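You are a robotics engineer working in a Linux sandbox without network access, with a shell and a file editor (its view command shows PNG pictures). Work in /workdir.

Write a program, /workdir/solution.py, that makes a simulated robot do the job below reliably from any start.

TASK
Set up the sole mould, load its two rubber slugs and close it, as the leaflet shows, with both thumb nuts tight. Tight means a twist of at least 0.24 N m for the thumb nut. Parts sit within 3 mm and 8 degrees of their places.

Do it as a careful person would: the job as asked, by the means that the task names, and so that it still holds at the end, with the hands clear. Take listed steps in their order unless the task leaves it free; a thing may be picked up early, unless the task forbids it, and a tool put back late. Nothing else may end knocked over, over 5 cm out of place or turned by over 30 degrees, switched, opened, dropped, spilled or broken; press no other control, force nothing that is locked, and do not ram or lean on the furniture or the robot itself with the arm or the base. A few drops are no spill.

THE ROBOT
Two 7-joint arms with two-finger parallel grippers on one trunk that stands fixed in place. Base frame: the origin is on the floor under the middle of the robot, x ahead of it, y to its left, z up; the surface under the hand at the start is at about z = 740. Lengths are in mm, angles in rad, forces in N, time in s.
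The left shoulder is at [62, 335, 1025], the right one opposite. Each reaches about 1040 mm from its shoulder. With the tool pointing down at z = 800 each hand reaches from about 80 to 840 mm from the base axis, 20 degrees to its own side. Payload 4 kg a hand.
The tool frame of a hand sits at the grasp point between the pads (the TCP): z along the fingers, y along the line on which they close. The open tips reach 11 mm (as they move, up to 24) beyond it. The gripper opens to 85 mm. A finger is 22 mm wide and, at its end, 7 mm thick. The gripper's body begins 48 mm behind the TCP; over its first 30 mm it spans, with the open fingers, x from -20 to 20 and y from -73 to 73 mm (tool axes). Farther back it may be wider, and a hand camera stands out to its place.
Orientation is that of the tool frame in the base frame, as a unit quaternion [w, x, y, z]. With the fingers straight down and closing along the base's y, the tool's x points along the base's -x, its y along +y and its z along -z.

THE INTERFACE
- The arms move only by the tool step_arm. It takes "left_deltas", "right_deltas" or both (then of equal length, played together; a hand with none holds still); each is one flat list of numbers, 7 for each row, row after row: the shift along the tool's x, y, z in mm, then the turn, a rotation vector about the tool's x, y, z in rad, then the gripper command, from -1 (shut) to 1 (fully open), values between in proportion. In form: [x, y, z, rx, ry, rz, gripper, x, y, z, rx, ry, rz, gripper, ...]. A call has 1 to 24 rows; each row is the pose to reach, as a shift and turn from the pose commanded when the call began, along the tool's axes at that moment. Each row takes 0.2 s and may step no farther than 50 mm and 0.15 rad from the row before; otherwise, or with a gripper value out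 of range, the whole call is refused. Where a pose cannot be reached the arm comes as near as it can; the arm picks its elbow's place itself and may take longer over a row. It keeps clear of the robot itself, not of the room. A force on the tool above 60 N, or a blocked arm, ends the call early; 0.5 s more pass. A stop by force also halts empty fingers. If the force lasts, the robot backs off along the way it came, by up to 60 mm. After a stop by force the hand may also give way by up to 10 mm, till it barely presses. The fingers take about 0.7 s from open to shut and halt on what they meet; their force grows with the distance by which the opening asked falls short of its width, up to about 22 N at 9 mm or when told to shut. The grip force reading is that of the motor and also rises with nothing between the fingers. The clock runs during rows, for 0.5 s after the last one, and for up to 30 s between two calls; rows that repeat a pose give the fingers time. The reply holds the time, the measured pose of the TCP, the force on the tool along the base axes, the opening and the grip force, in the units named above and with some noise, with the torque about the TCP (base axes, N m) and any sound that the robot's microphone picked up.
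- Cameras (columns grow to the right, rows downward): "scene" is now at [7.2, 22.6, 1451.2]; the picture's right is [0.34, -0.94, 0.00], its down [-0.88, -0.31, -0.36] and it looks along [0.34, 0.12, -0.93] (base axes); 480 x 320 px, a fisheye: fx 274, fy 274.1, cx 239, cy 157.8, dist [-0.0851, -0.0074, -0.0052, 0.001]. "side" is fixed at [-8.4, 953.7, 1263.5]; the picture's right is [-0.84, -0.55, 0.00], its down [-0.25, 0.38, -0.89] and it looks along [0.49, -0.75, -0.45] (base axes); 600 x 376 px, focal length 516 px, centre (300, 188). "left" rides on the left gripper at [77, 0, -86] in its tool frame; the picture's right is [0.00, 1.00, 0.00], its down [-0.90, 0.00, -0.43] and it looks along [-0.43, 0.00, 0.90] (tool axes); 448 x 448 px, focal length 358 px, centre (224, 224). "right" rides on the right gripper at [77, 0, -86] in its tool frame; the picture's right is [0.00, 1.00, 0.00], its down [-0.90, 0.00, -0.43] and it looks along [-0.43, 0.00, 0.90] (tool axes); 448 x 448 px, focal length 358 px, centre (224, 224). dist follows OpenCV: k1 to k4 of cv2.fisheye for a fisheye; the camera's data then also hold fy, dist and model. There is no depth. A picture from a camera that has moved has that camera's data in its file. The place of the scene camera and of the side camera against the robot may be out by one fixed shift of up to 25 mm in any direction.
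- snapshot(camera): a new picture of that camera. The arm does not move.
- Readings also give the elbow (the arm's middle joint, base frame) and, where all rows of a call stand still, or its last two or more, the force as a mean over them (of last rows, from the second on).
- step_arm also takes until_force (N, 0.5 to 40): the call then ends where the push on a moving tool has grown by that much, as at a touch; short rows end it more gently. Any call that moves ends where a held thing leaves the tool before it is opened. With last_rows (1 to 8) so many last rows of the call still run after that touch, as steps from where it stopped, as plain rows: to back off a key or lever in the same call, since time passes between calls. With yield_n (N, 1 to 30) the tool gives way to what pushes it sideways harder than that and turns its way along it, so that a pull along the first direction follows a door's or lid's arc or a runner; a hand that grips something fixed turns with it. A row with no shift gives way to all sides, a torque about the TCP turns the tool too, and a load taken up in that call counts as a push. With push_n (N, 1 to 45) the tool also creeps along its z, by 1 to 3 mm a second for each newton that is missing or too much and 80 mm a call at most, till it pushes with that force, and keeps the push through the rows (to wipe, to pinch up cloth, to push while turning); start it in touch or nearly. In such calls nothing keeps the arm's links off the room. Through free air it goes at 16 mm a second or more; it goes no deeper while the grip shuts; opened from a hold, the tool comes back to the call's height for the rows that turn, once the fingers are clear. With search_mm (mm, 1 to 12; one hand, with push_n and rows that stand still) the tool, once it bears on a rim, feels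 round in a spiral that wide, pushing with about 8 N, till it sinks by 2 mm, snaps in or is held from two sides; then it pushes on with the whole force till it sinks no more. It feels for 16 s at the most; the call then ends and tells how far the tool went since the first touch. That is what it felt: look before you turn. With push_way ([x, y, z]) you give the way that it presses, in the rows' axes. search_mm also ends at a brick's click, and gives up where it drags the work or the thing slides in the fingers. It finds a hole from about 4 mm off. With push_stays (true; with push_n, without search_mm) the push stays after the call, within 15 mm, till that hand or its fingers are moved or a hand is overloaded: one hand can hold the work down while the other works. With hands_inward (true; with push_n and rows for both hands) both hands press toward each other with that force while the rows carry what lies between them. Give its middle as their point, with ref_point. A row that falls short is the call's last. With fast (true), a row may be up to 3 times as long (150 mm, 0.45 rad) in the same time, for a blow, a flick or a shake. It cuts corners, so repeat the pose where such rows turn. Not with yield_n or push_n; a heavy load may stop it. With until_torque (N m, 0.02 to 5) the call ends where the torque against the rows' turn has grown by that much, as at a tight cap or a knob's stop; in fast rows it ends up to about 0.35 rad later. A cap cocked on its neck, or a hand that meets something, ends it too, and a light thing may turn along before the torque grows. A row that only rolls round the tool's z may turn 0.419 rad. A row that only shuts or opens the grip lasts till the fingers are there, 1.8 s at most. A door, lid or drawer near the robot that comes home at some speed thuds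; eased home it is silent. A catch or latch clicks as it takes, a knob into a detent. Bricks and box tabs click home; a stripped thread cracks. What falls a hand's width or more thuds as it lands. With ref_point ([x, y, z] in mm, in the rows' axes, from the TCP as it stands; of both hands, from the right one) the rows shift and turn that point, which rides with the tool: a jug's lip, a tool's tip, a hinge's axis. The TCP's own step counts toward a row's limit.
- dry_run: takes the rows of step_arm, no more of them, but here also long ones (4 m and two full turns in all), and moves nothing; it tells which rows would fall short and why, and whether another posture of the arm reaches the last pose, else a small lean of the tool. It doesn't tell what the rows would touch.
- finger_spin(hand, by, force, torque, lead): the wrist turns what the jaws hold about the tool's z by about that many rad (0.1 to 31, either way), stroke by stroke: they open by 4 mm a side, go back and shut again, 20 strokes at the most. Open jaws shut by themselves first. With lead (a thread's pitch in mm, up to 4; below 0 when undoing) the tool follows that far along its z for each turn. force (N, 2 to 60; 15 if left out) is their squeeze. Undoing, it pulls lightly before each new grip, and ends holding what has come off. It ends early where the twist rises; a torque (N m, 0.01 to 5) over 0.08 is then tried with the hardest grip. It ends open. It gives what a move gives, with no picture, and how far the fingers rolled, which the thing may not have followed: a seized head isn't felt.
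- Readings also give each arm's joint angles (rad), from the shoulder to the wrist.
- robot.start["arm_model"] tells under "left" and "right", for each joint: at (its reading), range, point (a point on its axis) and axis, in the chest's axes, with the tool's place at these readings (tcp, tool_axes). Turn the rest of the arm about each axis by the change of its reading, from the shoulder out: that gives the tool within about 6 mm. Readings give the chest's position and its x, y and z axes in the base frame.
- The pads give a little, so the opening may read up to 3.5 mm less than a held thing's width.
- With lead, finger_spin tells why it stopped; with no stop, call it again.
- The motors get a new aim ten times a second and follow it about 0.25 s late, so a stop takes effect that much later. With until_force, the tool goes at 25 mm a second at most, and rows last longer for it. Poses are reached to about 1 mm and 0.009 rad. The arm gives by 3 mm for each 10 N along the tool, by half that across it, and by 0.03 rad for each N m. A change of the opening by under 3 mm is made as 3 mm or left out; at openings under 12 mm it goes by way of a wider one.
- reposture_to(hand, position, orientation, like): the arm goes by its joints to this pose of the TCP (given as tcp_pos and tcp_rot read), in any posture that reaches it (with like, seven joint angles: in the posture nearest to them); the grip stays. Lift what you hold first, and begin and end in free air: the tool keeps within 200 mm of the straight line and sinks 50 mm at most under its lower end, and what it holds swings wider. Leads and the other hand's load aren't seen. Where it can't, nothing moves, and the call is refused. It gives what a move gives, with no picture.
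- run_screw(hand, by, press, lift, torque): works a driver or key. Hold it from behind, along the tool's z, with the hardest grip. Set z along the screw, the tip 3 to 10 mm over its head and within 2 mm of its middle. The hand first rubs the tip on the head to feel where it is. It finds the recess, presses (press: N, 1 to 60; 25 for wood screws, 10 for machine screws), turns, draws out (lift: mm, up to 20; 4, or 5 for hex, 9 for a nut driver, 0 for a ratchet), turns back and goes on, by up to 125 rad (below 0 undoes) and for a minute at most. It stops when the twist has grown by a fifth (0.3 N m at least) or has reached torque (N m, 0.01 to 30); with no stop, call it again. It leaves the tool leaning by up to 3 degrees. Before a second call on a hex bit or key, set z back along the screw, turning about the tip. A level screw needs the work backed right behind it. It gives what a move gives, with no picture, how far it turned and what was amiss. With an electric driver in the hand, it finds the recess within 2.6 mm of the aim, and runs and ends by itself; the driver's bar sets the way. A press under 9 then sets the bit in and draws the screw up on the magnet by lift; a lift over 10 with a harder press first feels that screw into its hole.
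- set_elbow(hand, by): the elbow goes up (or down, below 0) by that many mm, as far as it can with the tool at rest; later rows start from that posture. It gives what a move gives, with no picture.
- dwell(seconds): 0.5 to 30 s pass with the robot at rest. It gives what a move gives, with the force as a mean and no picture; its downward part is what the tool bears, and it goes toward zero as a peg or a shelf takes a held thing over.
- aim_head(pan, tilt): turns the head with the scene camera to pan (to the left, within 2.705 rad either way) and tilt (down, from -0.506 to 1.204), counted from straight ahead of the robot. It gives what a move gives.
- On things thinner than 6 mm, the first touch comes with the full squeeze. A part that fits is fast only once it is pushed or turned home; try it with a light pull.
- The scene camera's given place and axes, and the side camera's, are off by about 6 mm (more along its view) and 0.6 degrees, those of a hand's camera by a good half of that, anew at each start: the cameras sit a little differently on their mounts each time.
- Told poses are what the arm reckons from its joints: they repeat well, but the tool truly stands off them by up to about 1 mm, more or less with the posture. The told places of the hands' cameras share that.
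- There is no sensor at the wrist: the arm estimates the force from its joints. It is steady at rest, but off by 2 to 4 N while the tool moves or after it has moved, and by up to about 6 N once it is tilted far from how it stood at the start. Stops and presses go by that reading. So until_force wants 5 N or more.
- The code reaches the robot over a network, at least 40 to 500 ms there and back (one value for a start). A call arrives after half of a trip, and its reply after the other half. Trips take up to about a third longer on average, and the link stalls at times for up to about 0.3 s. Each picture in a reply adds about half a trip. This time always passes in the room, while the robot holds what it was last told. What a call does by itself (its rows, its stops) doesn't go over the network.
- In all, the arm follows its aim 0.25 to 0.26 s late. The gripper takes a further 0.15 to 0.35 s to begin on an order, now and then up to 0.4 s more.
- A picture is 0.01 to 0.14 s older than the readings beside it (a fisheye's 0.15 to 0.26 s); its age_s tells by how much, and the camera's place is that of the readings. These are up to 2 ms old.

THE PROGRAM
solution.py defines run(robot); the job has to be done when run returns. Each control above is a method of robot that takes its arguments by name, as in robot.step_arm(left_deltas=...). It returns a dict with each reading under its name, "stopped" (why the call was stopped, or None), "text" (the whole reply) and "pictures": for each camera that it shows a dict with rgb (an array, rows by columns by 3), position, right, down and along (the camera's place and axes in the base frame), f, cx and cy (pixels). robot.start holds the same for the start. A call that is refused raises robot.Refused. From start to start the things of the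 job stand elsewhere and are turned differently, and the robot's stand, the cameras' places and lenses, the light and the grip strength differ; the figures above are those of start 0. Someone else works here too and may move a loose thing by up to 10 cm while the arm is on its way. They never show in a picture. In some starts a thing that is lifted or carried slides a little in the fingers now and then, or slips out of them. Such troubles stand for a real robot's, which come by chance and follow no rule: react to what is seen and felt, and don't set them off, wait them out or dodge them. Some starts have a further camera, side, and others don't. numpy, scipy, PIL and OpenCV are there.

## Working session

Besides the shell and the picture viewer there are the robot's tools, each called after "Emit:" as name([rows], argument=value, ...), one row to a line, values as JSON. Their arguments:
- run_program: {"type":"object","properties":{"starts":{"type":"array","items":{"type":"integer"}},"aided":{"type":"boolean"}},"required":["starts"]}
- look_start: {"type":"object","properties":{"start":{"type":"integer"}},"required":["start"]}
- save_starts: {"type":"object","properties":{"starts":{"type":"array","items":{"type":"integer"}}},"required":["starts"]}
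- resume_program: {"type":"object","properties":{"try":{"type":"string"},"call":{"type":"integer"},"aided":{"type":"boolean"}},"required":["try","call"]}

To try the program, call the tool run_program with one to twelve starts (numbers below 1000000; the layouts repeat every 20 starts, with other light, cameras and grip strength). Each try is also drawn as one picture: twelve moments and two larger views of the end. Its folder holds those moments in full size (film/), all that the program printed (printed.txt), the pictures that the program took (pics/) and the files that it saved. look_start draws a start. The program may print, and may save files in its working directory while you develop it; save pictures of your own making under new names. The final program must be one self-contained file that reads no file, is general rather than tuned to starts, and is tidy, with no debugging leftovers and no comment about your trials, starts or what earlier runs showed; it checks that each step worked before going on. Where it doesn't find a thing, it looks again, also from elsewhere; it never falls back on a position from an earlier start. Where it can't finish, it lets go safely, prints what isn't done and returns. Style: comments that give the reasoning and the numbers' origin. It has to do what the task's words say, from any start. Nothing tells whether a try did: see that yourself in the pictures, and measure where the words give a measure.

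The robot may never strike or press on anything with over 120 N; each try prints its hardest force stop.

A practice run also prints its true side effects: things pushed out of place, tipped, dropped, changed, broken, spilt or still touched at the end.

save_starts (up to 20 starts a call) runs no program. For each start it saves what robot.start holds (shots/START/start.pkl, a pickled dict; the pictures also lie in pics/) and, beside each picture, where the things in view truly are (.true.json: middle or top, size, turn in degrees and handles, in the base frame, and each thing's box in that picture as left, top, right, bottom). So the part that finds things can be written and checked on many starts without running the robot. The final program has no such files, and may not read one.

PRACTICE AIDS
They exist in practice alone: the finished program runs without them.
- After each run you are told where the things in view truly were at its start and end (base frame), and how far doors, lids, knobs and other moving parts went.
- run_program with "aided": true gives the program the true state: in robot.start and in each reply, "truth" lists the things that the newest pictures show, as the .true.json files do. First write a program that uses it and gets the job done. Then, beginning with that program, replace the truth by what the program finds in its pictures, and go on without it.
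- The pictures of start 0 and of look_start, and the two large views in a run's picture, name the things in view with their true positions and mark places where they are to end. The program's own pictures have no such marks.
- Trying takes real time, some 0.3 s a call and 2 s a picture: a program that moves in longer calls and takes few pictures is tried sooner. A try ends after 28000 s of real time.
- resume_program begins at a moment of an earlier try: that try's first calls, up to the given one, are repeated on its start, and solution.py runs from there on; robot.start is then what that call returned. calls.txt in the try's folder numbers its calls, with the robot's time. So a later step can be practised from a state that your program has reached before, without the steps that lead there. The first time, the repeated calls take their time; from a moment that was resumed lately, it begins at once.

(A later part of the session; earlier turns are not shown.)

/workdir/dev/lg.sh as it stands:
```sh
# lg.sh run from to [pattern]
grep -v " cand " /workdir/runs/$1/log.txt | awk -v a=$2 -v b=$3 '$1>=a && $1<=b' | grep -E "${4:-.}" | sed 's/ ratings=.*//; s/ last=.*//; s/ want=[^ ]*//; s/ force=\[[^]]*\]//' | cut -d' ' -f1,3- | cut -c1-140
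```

```bash
cd /workdir/dev; sh lg.sh 015_start41 490 640 | grep -vE " (plan|seated) " | sed 's/ width=.*//; s/rated=//' | cut -c1-105 | awk '/thumb/{f=1} f' | head -64
```

```text
496 measure thumb nut s0.91 [282.6 173.1 748.0] t0 tru[-0.37 0.14 -0]t0 joint=0.96 moved=[0.27 -0.53 -0.0
499 grasp thumb nut s1.00 tru[-0.37 0.14 -0]t0 short=0.48
502 load thumb nut s0.73 tru[0.32 0.48 -0.53]t0 [0.73 0.74] off=[-0.27 -0 -0.08 0 0.27 0.01]
502 mould base s0.81 n=40 off=[0.47 -1.5 -0.59 -0.17]
504 near err=[-0.33 0.35 -0.03]
505 down err=[-0.43 0.35 1.8]
506 load thumb nut s0.82 tru[-0.34 -0.04 -0.4]t0 [0.82 0.82] off=[0.03 0.01 0.07 -0 0.26 0.01]
506 mould base s0.87 n=21 off=[-0.14 -1.5 -0.87 -0.15]
506 under low=1.1 high=6.5
510 near err=[0.14 -0.09 0.12]
511 down err=[0.24 0.21 2.6]
512 load thumb nut s0.81 tru[-0.22 -0.03 0.05]t0 [0.81 0.82] off=[0.11 0.01 0.15 0 0.19 0.01]
512 mould base s0.95 n=21 off=[-0.27 -1.5 -1.0 -0.13]
512 under low=1.5 high=7.0
515 near err=[0.3 0.45 0.08]
516 down err=[0.9 -0.65 2.9]
517 load thumb nut s0.80 tru[-0.2 0.01 0.15]t0 [0.8 0.8] off=[-0.1 0.02 0.1 -0.01 0.12 0.02]
517 mould base s0.98 n=22 off=[0.05 -1.5 -1.1 -0.18]
517 under low=1.6 high=7.0
520 near err=[-0.2 0.06 -0.66]
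521 down err=[0.8 1.5 3.1]
522 load thumb nut s0.79 tru[-0.06 0.21 0.19]t0 [0.79 0.8] off=[0.34 0.01 0.26 0 0.11 0.02]
522 mould base s0.99 n=21 off=[0.12 -1.5 -1.0 -0.21]
522 under low=1.7 high=7.0
525 near err=[-0.26 0.73 -0.3]
526 down err=[-0.96 -0.07 2.7]
527 load thumb nut s0.81 tru[-0.06 -0.02 -0.12]t0 [0.81 0.81] off=[0.37 -0.03 0.21 -0.02 0.12 0.03]
527 mould base s0.99 n=23 off=[-0.06 -1.5 -1.1 -0.17]
527 under low=1.3 high=6.8
529 TROUBLE text=the thumb nut does not go into its place
533 load thumb nut s0.86 tru[0.29 -0.34 0.15]t0 [0.86 0.87] off=[-0.04 0 0.13 0.01 0.24 0.01]
535 near err=[-0.26 -0.36 0.03]
536 down err=[-0.06 0.94 0.03]
547 base base s0.86 moved=[0.65 0.14]
547 mould base s0.80 n=125 off=[-0.4 -0.21 -1.1 -0.21]
547 mould base s0.80 n=127 off=[-0.43 -0.12 -1.1 -0.22]
555 measure thumb nut s0.91 [408.5 65.6 756.9] t0 tru[0.48 0.58 -0.08]t0 joint=0.87 moved=[0.63 0.73 -0.0
558 grasp thumb nut s1.00 tru[0.48 0.58 -0.08]t0 short=0.4
563 load thumb nut s0.82 tru[-0.67 0.97 0.2]t0 [0.82 0.82] off=[-0.27 -0.01 -0.17 0.04 -0.14 0.02]
563 mould base s0.59 n=55 off=[0.05 -0.12 -0.66 0.01]
565 near err=[-0.23 -0.21 0.07]
566 down err=[0.27 -0.21 1.8]
567 load thumb nut s0.86 tru[-0.21 0.53 -0.01]t0 [0.86 0.86] off=[-0.19 -0.03 -0.1 0.01 -0.02 0.02]
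567 mould base s0.87 n=38 off=[0.34 -1.1 -0.59 0.01]
567 under low=1.5 high=6.8
570 near err=[0.21 -0.35 -0.29]
571 down err=[-0.39 0.65 5.1]
572 load thumb nut s0.86 tru[-0.41 0.93 0.63]t0 [0.74 0.86] off=[0.16 -0.01 2.7 0.03 -0.34 0.03]
572 mould base s0.80 n=40 off=[0.19 -0.91 -0.53 0]
572 under low=2.1 high=7.5
575 near err=[0.26 0.08 -0.6]
576 down err=[0.56 -0.62 2.3]
577 load thumb nut s0.86 tru[-0.45 0.84 0.38]t0 [0.86 0.88] off=[0.09 -0.03 0.15 -0.03 -0.04 0.02]
577 mould base s0.89 n=38 off=[0.22 -0.98 -0.51 -0.03]
577 under low=1.8 high=7.3
580 near err=[-0.04 0.21 -0.16]
581 down err=[0.36 1.0 7.5]
582 load thumb nut s0.78 tru[-0.24 1.9 1.9]t1 [0.78 0.81] off=[0.73 0.01 -1.1 -0.01 0.31 0.02]
582 mould base s0.86 n=44 off=[0.06 -0.79 -0.47 -0.04]
582 under low=8.2 high=14.0
585 near err=[-0.19 -0.54 0.05]
586 down err=[-0.39 1.3 9.5]
587 load thumb nut s0.87 tru[-0.54 1.2 0.99]t0 [0.87 0.88] off=[-0.35 -0.04 0.73 -0.01 0.26 0.03]
587 mould base s0.83 n=46 off=[0.02 -0.59 -0.38 -0.1]
```

```bash
cd /workdir; wc -l src/*.py; ls runs 2>/dev/null | tail -20; ls
```

```text
  110 src/a_geom.py
  241 src/b_shapes.py
  300 src/c_vision.py
  356 src/d_scene.py
  223 src/e_hand.py
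  207 src/f_plan.py
  449 src/g_job.py
 1886 total
011_start38
012_start40
013_start40
013_start41
013_start43
013_start46
013_start49
013_start55
014_start40
014_start41
014_start42
014_start43
014_start47
014_start49
014_start55
014_start58
015_start40
015_start41
015_start43
015_start49
dev
lay.py
pics
runs
shots
solution.py
src
start0
```

```bash
cd /workdir; cat src/g_job.py
```

```text
# ----------------------------------------------------------------------------
# The job
# ----------------------------------------------------------------------------
STAND_OFF = 40  # from here the camera has the whole of a small part in sight beyond the fingertips
HOVER = 12      # a load waits this far above its pins or holes while it is lined up
TOUCH = 7       # N; the force reading wanders by up to 4 N while the arm moves
TORQUE = 0.32   # N m; a third over the 0.24 asked, for the error of the reading
PATIENCE = 9   # rounds without a further part fitted, before the job is given up
PITCH = 1.5     # of the studs' thread


class Job:
    def __init__(self, robot):
        self.robot, self.scene = robot, Scene()
        self.hands = [Hand(robot, side) for side in ("left", "right")]
        self.lost_at = {}  # for a shape, where one of its kind was last missed
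        self.sightings = {}  # for a hand, where it last saw the base
        self.surveyed = self.audit_due = False
        self.turns = []  # for each time that a nut was turned, whether it came tight

    # ---- looking ----
    def go(self, hand, goal):
        """Only one hand is over the table at a time."""
        relief = Relief(self.scene.things())
        for other in self.hands:
            if other is not hand and gap(other.pose, other.park)[0] > 10:
                other.travel(other.park, relief)
        hand.travel(goal, relief)

    def look(self, hands, point, height, sides):
        """A picture of a point by the hand that is best placed for it."""
        relief = Relief(self.scene.things())
        options = [(*hand.viewpoint(point, height, relief, sides), hand) for hand in hands]
        cost, goal, hand = min(options, key=lambda option: option[0] + 1.5 * (gap(option[2].pose, option[2].park)[0] < 10))
        if not np.isfinite(cost):
            raise Trouble("no camera gets to that place")
        self.go(hand, goal)
        if hand.opening < 80:
            hand.grip(85)
        return hand.view()

    def look_twice(self, point, height):
        """Two pictures from sides a right angle or more apart, which between them show heights."""
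        first = self.look(self.hands, point, height, range(0, 360, 15))
        side = heading(first.tool[:3, 0])
        return [first, self.look([first.hand], point, height, (side - 110, side + 110))]

    def survey(self):
        """Picture the whole table, calibrate the hand cameras on it and find the parts."""
        scene, views = self.scene, []
        aside, scene.fixtures, scene.loose = RANDOM.uniform(-15, 15), [], []  # a second survey sees from other places
        for hand in self.hands:
            hand.read(self.robot.set_elbow(hand=hand.side, by=200))
        # From 330 mm up a picture spans 400 mm; the last row leans outwards to see beyond the arm's reach.
        rows = [(300, 1070, 12), (480, 1070, 12), (600, 1090, -10)]
        for hand, columns in zip(self.hands, ((200, 410, 620), (-40, -290))):
            for i, y in enumerate(columns):
                for x, z, tilt in rows[::-1] if i % 2 else rows:
                    x = min(x, 560) if y > 500 else x
                    yaw = min(0, heading((x + 77, y) - hand.shoulder[:2]) - 40)
                    self.go(hand, pose((x, y + aside, z)) @ turn(z=yaw) @ turn(y=tilt) @ DOWN @ shift(-77, 0, 86))
                    views.append(hand.view())
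            own = [view for view in views if view.hand is hand]
            hand.gains = colour_gains([view.image for view in own])
            sight_pads(hand, own)
        scene.find_fixtures(self.hands, views)
        base, *racks = [thing.place for thing in scene.fixtures[:3]]
        for hand, point in zip(self.hands[::-1], (np.mean(racks, axis=0), base - 18 * UP)):
            views += [self.look([hand], point, 250, [heading(point - hand.shoulder) + side]) for side in (135, 45, -45, -135)]
        scene.sharpen(self.hands, views)
        scene.loose = scene.racked_pins()
        scene.discover(views, [shape for shape in PARTS if shape is not GUIDE_PIN])
        self.surveyed = True
        note('survey', scene=scene, hands=self.hands)  #DEV

    def hunt(self, shape):
        """Look for one more loose thing of a shape, outwards from where it was missed."""
        scene = self.scene
        centre = self.lost_at.get(shape, scene.mould()[:3, 3])[:2]
        spots = centre + 170 * np.array(list(itertools.product(range(-5, 6), range(-8, 9))))
        spots = spots[scene.on_table(spots, -40)]
        known = len(scene.loose)
        for spot in sorted(spots, key=lambda spot: norm(spot - centre)):
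            if Relief([scene.fixture(LEAFLET)]).under(spot) > TABLE + 60:
                continue
            try:
                views = self.look_twice(np.r_[spot, TABLE + 15], 230)
            except Trouble:
                continue
            scene.discover(views, [shape], around(spot, 140 + shape.radius))
            if len(scene.loose) > known:
                return
        raise Impossible(f"a {shape.name} is nowhere to be seen")

    def measure(self, thing, views):
        """Find a loose thing's exact pose in close pictures. Someone may have moved it meanwhile."""
        scene, shape = self.scene, thing.shape
        others = scene.things(thing)
        scene.draw(views, others)
        found = settle(shape, views, thing.pose, others)
        # The last picture is taken from nearest the grasp, so it shares the arm's error there.
        T, *ratings = refine(shape, views[-1:], found.pose, stiffness((2, 2, 0.15, 0.3, 0.3, 1)))
        note('measure', Thing(shape, T, score(*ratings)), views=views, joint=found.score, moved=T[:3, 3] - thing.place, last=T[:3, 3] - found.place, ratings=ratings)  #DEV
        if min(found.score, score(*ratings)) < 0.45:
            self.miss(thing)
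            raise Trouble(f"the {shape.name} is not where it was")
        thing.pose, thing.score = T, found.score

    def miss(self, thing):
        self.scene.loose.remove(thing)
        self.lost_at[thing.shape] = thing.place

    def sight_mould(self, view):
        """The mould's axes as this picture has them.

        The errors of arm and camera, about 1 mm, are the same for all in the
        picture and so drop out between a part and its seat. Where a load hides
        the base, the same hand's last sighting stands.
        """
        last = self.sightings.get(view.hand, self.scene.fixture(BASE).pose)
        T = refine(BASE, [view], last, stiffness((1.2, 1.2, 0.4, 0.1, 0.1, 0.25)))[0]
        seen, distance = view.match(unhidden(BASE, T, view), T[None])[:2]
        found = (seen * agreement(distance, 1.8)).sum()
        note('mould', Thing(BASE, T, found / max(seen.sum(), 1)), views=[view], n=seen.sum(), off=offsets(T[None], self.scene.fixture(BASE).pose[None])[0][[0, 1, 2, 5]])  #DEV
        if found > 10 and found > 0.5 * seen.sum():
            last = self.sightings[view.hand] = T
        elif seen.sum() > 60 and found < 0.3 * seen.sum():
            self.audit_due = True
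            raise Trouble("the mould is not where it was")
        return last @ pose(-BASE.origin)

    def sight_load(self, hand, view, level=None):
        """Update where the load sits in the fingers; level is the height of its middle, if that is known."""
        shape, axes = hand.load.shape, view.tool[:3, :3]
        expected = view.tool @ hand.load.pose
        if level is not None:
            expected = raised(expected, level - expected[2, 3])
        fits = []
        # Held firm, it is where it was taken. If it has slid, then only along the pads.
        for give, n in (((0.7, 0.3, 0.5, 0.4, 0.8, 1.5), 12), ((3, 0.3, 3, 0.5, 6, 1.5), 100)):
            known, seeds = stiffness(give, axes), scatter(expected, n, give, axes)
            if level is not None:
                known[2, 2], seeds[:, 2, 3] = 1 / 0.15 ** 2, level
            fits.append(refine(shape, [view], best_of(shape, [view], seeds, known, seeds[[0] * n]), known, expected))
        T, outline, _ = fits[1] if fits[1][1] > fits[0][1] + 0.1 else fits[0]
        note('load', Thing(shape, T, outline), views=[view], rated=[f[1] for f in fits], off=(offsets(T[None], (view.tool @ hand.load.pose)[None])[0].reshape(2, 3) @ axes).ravel())  #DEV
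        hand.load.pose = inv(view.tool) @ T
        view.draw(shape.solids, T, 1.0)

    # ---- handling ----
    def fetch(self, things, seats):
        """Take hold of one of the things; returns the plan for it."""
        scene, shape = self.scene, things[0].shape
        plan = make_plan(self.hands, scene, things, seats)
        thing = plan.thing if plan else things[0]
        height = 150 + shape.radius
        if plan:
            side = heading(plan.take[:3, 0])
            views = [self.look([plan.hand], thing.place, height, (side - 80, side + 80))]
        else:
            views = self.look_twice(thing.place, height)
            self.measure(thing, views)
            plan = make_plan(self.hands, scene, [thing], seats)
        for _ in range(4):
            if not plan:
                raise Trouble(f"no grip is free on the {shape.name}")
            note('plan', plan=plan)  #DEV
            hand, ready = plan.hand, backed_off(plan.take, STAND_OFF)
            distance, angle = gap(hand.pose, ready)
            if distance < 10 and angle < 12 and len(views) > 1:
                break
            hand.opening = plan.opening
            self.go(hand, ready)
            views.append(hand.view())
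            self.measure(thing, views[-3:])
            plan = make_plan(self.hands, scene, [thing], seats)
        else:
            raise Trouble(f"the {shape.name} is hard to make out")
        hand.opening = plan.opening
        hand.move(ready)
        hand.feel(plan.take, TOUCH)
        short = gap(hand.pose, plan.take)[0]
        if short < 2.5:
            hand.grip(0)
        note('grasp', Thing(shape, plan.lying), short=short, width=hand.width, want=plan.grip.width, force=hand.force)  #DEV
        if short >= 2.5 or abs(hand.width - plan.grip.width) > 3.5:
            hand.grip(plan.opening)
            hand.move(ready)
            raise Trouble(f"the fingers did not get round the {shape.name}")
        # Closing has centred the part between the pads.
        held = inv(hand.pose) @ plan.lying
        hand.load, hand.span = Thing(shape, shift(y=inv(plan.grip.tool)[1, 3] - held[1, 3]) @ held), hand.width
        scene.loose.remove(thing)
        if not self.over_mould(thing.place):
            hand.move(raised(hand.aim, 20), 5)
        elif not self.lift(hand, self.scene.mould()[2, 3] + 62 + shape.depth(thing.pose) - thing.place[2]):
            self.let_go(hand)
            raise Trouble(f"the {shape.name} is caught in the mould")
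        return plan

    def line_up(self, plan, resting=None):
        """The tool's pose that puts the load in its place; resting is how high above that it stands on something."""
        hand, scene = plan.hand, self.scene
        view = hand.view()
        scene.draw([view], scene.things())
        self.sight_load(hand, view, None if resting is None else plan.goal[2, 3] + resting)
        goal = plan.goal
        if plan.seat:
            goal = self.sight_mould(view) @ inv(scene.mould()) @ goal
        held = view.tool @ hand.load.pose
        if not plan.thing.shape.repeats:  # a round thing needs no turn about its axis
            goal = pose(goal[:3, 3], spin(swing(held[:3, 2], goal[:3, 2])) @ held[:3, :3])
        return goal @ inv(hand.load.pose)

    def deliver(self, plan):
        """Carry the load to its place, lower it until it stands there, and let go."""
        hand, shape, entry = plan.hand, plan.thing.shape, plan.seat.entry if plan.seat else 0
        self.go(hand, raised(plan.leave, entry + HOVER))
        goal = self.line_up(plan)
        hand.move(raised(goal, entry + HOVER - 3))
        for attempt in range(5):
            if hand.pose[2, 3] > goal[2, 3] + entry + 3 and not hand.sink(raised(goal, entry + 3), TOUCH):
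                note('near', err=hand.pose[:3, 3] - goal[:3, 3] - (entry + 3) * UP)  #DEV
                hand.aim = hand.pose  # so the next rows make up for what joint friction has left
                hand.sink(raised(goal, -4), TOUCH, (4, entry + 4))
            short = hand.pose[2, 3] - goal[2, 3]
            note('down', err=hand.pose[:3, 3] - goal[:3, 3], force=hand.force, width=hand.width)  #DEV
            # A slug has no hole, so it is in place unless the touch shows that it has slid in the fingers.
            if not plan.seat or (short < 1.5 and (entry or short > -1.2 or attempt)):
                break
            # What the part stands on tells its height, which one picture alone does not.
            goal = self.line_up(plan, entry if abs(short - entry) < 2.5 or not entry else None)
            held = hand.pose @ hand.load.pose
            underside = apply(held, shape.corners[shape.corners[:, 2] < 0])[:, 2] - plan.goal[2, 3] + shape.size[2] / 2
            note('under', low=underside.min(), high=underside.max())  #DEV
            if underside.max() < entry - 2.5:
                # It is on its pins or in its hole, and only rubs.
                hand.feel(raised(goal, hand.pose[2, 3] - goal[2, 3]), 2 * TOUCH)
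                hand.sink(raised(goal, -3), 2 * TOUCH, (3,))
                note('rubbed', err=hand.pose[:3, 3] - goal[:3, 3], force=hand.force, width=hand.width)  #DEV
                if hand.pose[2, 3] - goal[2, 3] < 4:
                    break
            elif self.lift(hand, entry + 6 - underside.min()):
                # Should the picture mislead, the later tries feel round its answer.
                goal = shift(*(1.3 * circle(1, n=3)[attempt % 3] if attempt else (0, 0))) @ goal
                hand.move(raised(goal, entry + 6))
            else:
                break
        else:
            raise Trouble(f"the {shape.name} does not go into its place")
        return self.let_go(hand)

    def lift(self, hand, height):
        """Draw the load straight up; False if it is caught, for the base would come with it."""
        return not hand.feel(raised(hand.aim, height), 2 * TOUCH)

    def let_go(self, hand):
        thing = Thing(hand.load.shape, hand.pose @ hand.load.pose)
        self.scene.loose.append(thing)
        hand.load = None
        hand.grip(hand.width + 7.5)
        hand.move(backed_off(hand.aim, STAND_OFF), 8)
        return thing

    def sits(self, thing, seat, views):
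        """Whether the pictures show the thing in the seat, well within the 3 mm and 8 degrees allowed."""
        scene, shape = self.scene, thing.shape
        scene.draw(views, scene.things(thing))
        goal, known = scene.mould() @ seat.pose, stiffness((3, 3, 1, 2, 2, 3))
        T, *ratings = refine(shape, views, best_of(shape, views, scatter(goal, 12, (1, 1, 0.3, 0, 0, 0.5)), known), known, goal)
        views[-1].draw(shape.solids, T)
        off = inv(self.sight_mould(views[-1]) @ seat.pose) @ T
        note('seated', Thing(shape, T, score(*ratings)), views=views, off=off[:3, 3], turn=rotvec(off[:3, :3]), ratings=ratings)  #DEV
        return score(*ratings) > 0.45 and norm(off[:3, 3]) < 2.2 and lean(off) < 5

    def confirm(self, thing, seat, views):
        """Book a thing as fitted or as loose; it gets a second, closer look before it counts as loose."""
        scene = self.scene
        good = self.sits(thing, seat, views) or self.sits(thing, seat, self.look_twice(thing.place, 150 + thing.shape.radius))
        scene.fitted.pop(seat, None)
        scene.loose = [other for other in scene.loose if other is not thing]
        if good:
            scene.fitted[seat] = Thing(thing.shape, scene.mould() @ seat.pose)
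        else:
            scene.loose.append(thing)
        return good

    def audit(self):
        """Check that all fitted parts that can still be seen are in their places."""
        scene = self.scene
        views = self.look_twice(scene.mould()[:3, 3] + 15 * UP, 270)
        scene.draw(views, [*scene.fitted.values(), scene.fixture(LEAFLET)])
        base = search(BASE, views, scene.fixture(BASE).pose, 2, 10)
        base = base if base.score > 0.5 else find_base(views)
        note('base', base, views=views, moved=gap(base.pose, scene.fixture(BASE).pose))  #DEV
        if np.dot(gap(base.pose, scene.fixture(BASE).pose), (1, 2)) > 3:
            scene.move_mould(base.pose)
            self.sightings = {}
        for seat, thing in list(scene.fitted.items()):
            scene.draw(views, scene.things(thing))
            if max(shown(view, thing) for view in views) > 0.7 and not self.confirm(thing, seat, views):
                print(f"a {thing.shape.name} has left its place")
        self.audit_due = False

    def advance(self, seats):
        """Bring one part into one of the seats, or at least a stage nearer."""
        scene, shape = self.scene, seats[0].shape
        if sum(thing.shape is shape for thing in scene.loose) < len(seats):
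            self.hunt(shape)
        # Whatever lies astray on the mould has to go first.
        things = [thing for thing in scene.loose if self.over_mould(thing.place)][:1]
        things = things or sorted((thing for thing in scene.loose if thing.shape is shape),
                                  key=lambda thing: -thing.score)[:len(seats)]
        plan = self.fetch(things, seats if things[0].shape is shape else [])
        thing = self.deliver(plan)
        if plan.seat and not self.confirm(thing, plan.seat, [plan.hand.view()]):
            raise Trouble(f"the {shape.name} does not sit right")
        self.audit_due |= bool(plan.seat) and shape is RED  # the last sight of the inside

    def over_mould(self, point, margin=0):
        return (abs(apply(inv(self.scene.mould()), point)[:2]) < BASE.size[:2] / 2 + margin).all()

    def set_down(self, hand):
        """Put a load that cannot be fitted on a free spot, as it is held."""
        load, scene = hand.load, self.scene
        thing = Thing(load.shape, hand.pose @ load.pose)
        # Reckoned 6 mm up, as the fingertips may stand out under a load that has slid.
        grip, relief = Grip(shift(z=6 * np.sign(thing.pose[2, 2])) @ inv(load.pose), hand.width), Relief(scene.things())
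        options = []
        for rest in rests(load.shape)[:2]:
            for site in free_sites(self.hands, scene, thing, rest):
                goals, _, costs = site.stances([hand], grip, relief)
                options += [(cost, goal) for cost, goal in zip(costs[0] + 9 * (rest is ON_SIDE), goals) if np.isfinite(cost)]
        if not options:
            raise Trouble(f"there is no room to put the {load.shape.name} down")
        goal = min(options, key=lambda option: option[0])[1]
        self.deliver(Plan(0, hand, grip, thing, thing.pose, 0, None, goal))

    def recover(self):
        """Leave both hands empty, and note where a part fell."""
        for hand in self.hands:
            self.audit_due |= self.surveyed and self.over_mould(hand.pose[:3, 3], 40)
            if hand.load and hand.width > hand.span - 5:
                self.set_down(hand)
            if hand.load:
                self.lost_at[hand.load.shape], hand.load = hand.pose[:3, 3], None

    def screw(self, start, rad):
        """Turn the nut that was set on a stud by up to rad; True if it takes the torque on its collar."""
        scene, end = self.scene, ON_COLLARS[start]
        nut = scene.fitted[start]
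        site = Site(nut, twins(NUT, nut.pose), scene.things(nut), (12,))
        plan = cheapest(self.hands, scene, [site], [site], top_grips(NUT)[:1])
        if not plan:
            raise Trouble("no grip is free on the thumb nut")
        hand = plan.hand
        hand.opening = plan.opening
        self.go(hand, raised(plan.take, STAND_OFF))
        if hand.feel(pose(self.sight_nut(hand, nut) - plan.lying[:3, 3]) @ plan.take, TOUCH):
            raise Trouble("the fingers did not get round the thumb nut")
        tight, height = False, hand.pose[2, 3]
        # One call turns 31 rad at most. A nut counts as tight when the torque is met again at once.
        while rad > 0.1 and not tight:
            reply = self.robot.finger_spin(hand=hand.side, by=min(rad, 25.0), force=15, torque=TORQUE, lead=PITCH)
            hand.read(reply)
            note('spin', rolled=reply["fingers rolled"], strokes=reply["strokes"], stopped=reply["stopped"], sunk=height - hand.pose[2, 3], xy=hand.pose[:2, 3] - nut.place[:2], force=hand.force)  #DEV
            rad -= max(reply["fingers rolled"], 2)
            tight = "torque asked" in (reply["stopped"] or "") and reply["fingers rolled"] < 0.5
        hand.opening, seated = hand.width, scene.mould() @ end.pose
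        nut.pose = raised(seated, max(nut.place[2] - height + hand.pose[2, 3] - seated[2, 3], 0))
        hand.move(raised(hand.aim, STAND_OFF))
        self.sight_nut(hand, nut)
        return tight and nut.place[2] - seated[2, 3] < 1.5

    def sight_nut(self, hand, nut):
        """Update how far down its stud a nut is, and return its place as this hand sees it."""
        view = hand.view()
        self.scene.draw([view], self.scene.things(nut))
        known = stiffness((1.5, 1.5, 3, 0.3, 0.3, 1))
        T, *ratings = refine(NUT, [view], best_of(NUT, [view], scatter(nut.pose, 20, (1, 1, 2, 0, 0, 0)), known), known)
        note('nut', Thing(NUT, T, score(*ratings)), views=[view], off=T[:3, 3] - nut.place, z=T[2, 3] - 8 - self.scene.mould()[2, 3], lid=[(t['centre'], t['tilt']) for t in REC.truth or [] if 'lid' in t['name']])  #DEV
        if score(*ratings) < 0.45:
            raise Trouble("the thumb nut is not on its stud")
        nut.pose = raised(nut.pose, T[2, 3] - nut.place[2])
        return T[:3, 3]

    def tighten(self):
        """Turn the nuts by turns, so that the lid stays level, until each is found tight after the other."""
        start = STEPS[-1][len(self.turns) % 2]
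        # The first goes only three quarters of its 7.5 mm, as alone it would lever the lid up.
        self.turns.append(self.screw(start, 50.0 if self.turns else 23.0))

    def empty_seats(self):
        """Those of the first step that is not complete."""
        steps = ([seat for seat in step if seat not in self.scene.fitted] for step in STEPS)
        return next(filter(None, steps), [])

    def left_to_do(self):
        if self.empty_seats():
            return f"the {self.empty_seats()[0].shape.name} and the parts after it are not fitted"
        return None if self.turns[-3:] == [True] * 3 else "the thumb nuts are not tight"

    def work(self):
        """Go on step by step; after any trouble, clear the hands and look again."""
        best, idle, upset = 0, 0, False
        while self.left_to_do() and idle < PATIENCE:
            try:
                if upset:
                    self.recover()
                upset = False
                if not self.surveyed:
                    self.survey()
                elif self.audit_due:
                    self.audit()
                elif self.empty_seats():
                    self.advance(self.empty_seats())
                else:
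                    self.tighten()
            except (Trouble, self.robot.Refused) as trouble:
                print(f"{trouble}; trying again")
                note('TROUBLE', text=str(trouble))  #DEV
                upset = True
            idle = 0 if len(self.scene.fitted) > best else idle + 1
            best = max(best, len(self.scene.fitted))

    def finish(self):
        """Put down whatever is still held, and take both hands away."""
        for _ in range(3):
            try:
                self.recover()
                for hand in self.hands:
                    if gap(hand.pose, hand.park)[0] > 10:
                        hand.travel(hand.park, Relief(self.scene.things()))
                return
            except (Trouble, self.robot.Refused) as trouble:
                print(f"{trouble}; trying again")


def run(robot):
    job = Job(robot)
    try:
        job.work()
    except Impossible as reason:
        print(f"Giving up: {reason}.")
    job.finish()
    undone = job.left_to_do()
    print(f"Not done: {undone}." if undone else "The mould is loaded and closed, and both thumb nuts are tight.")
```

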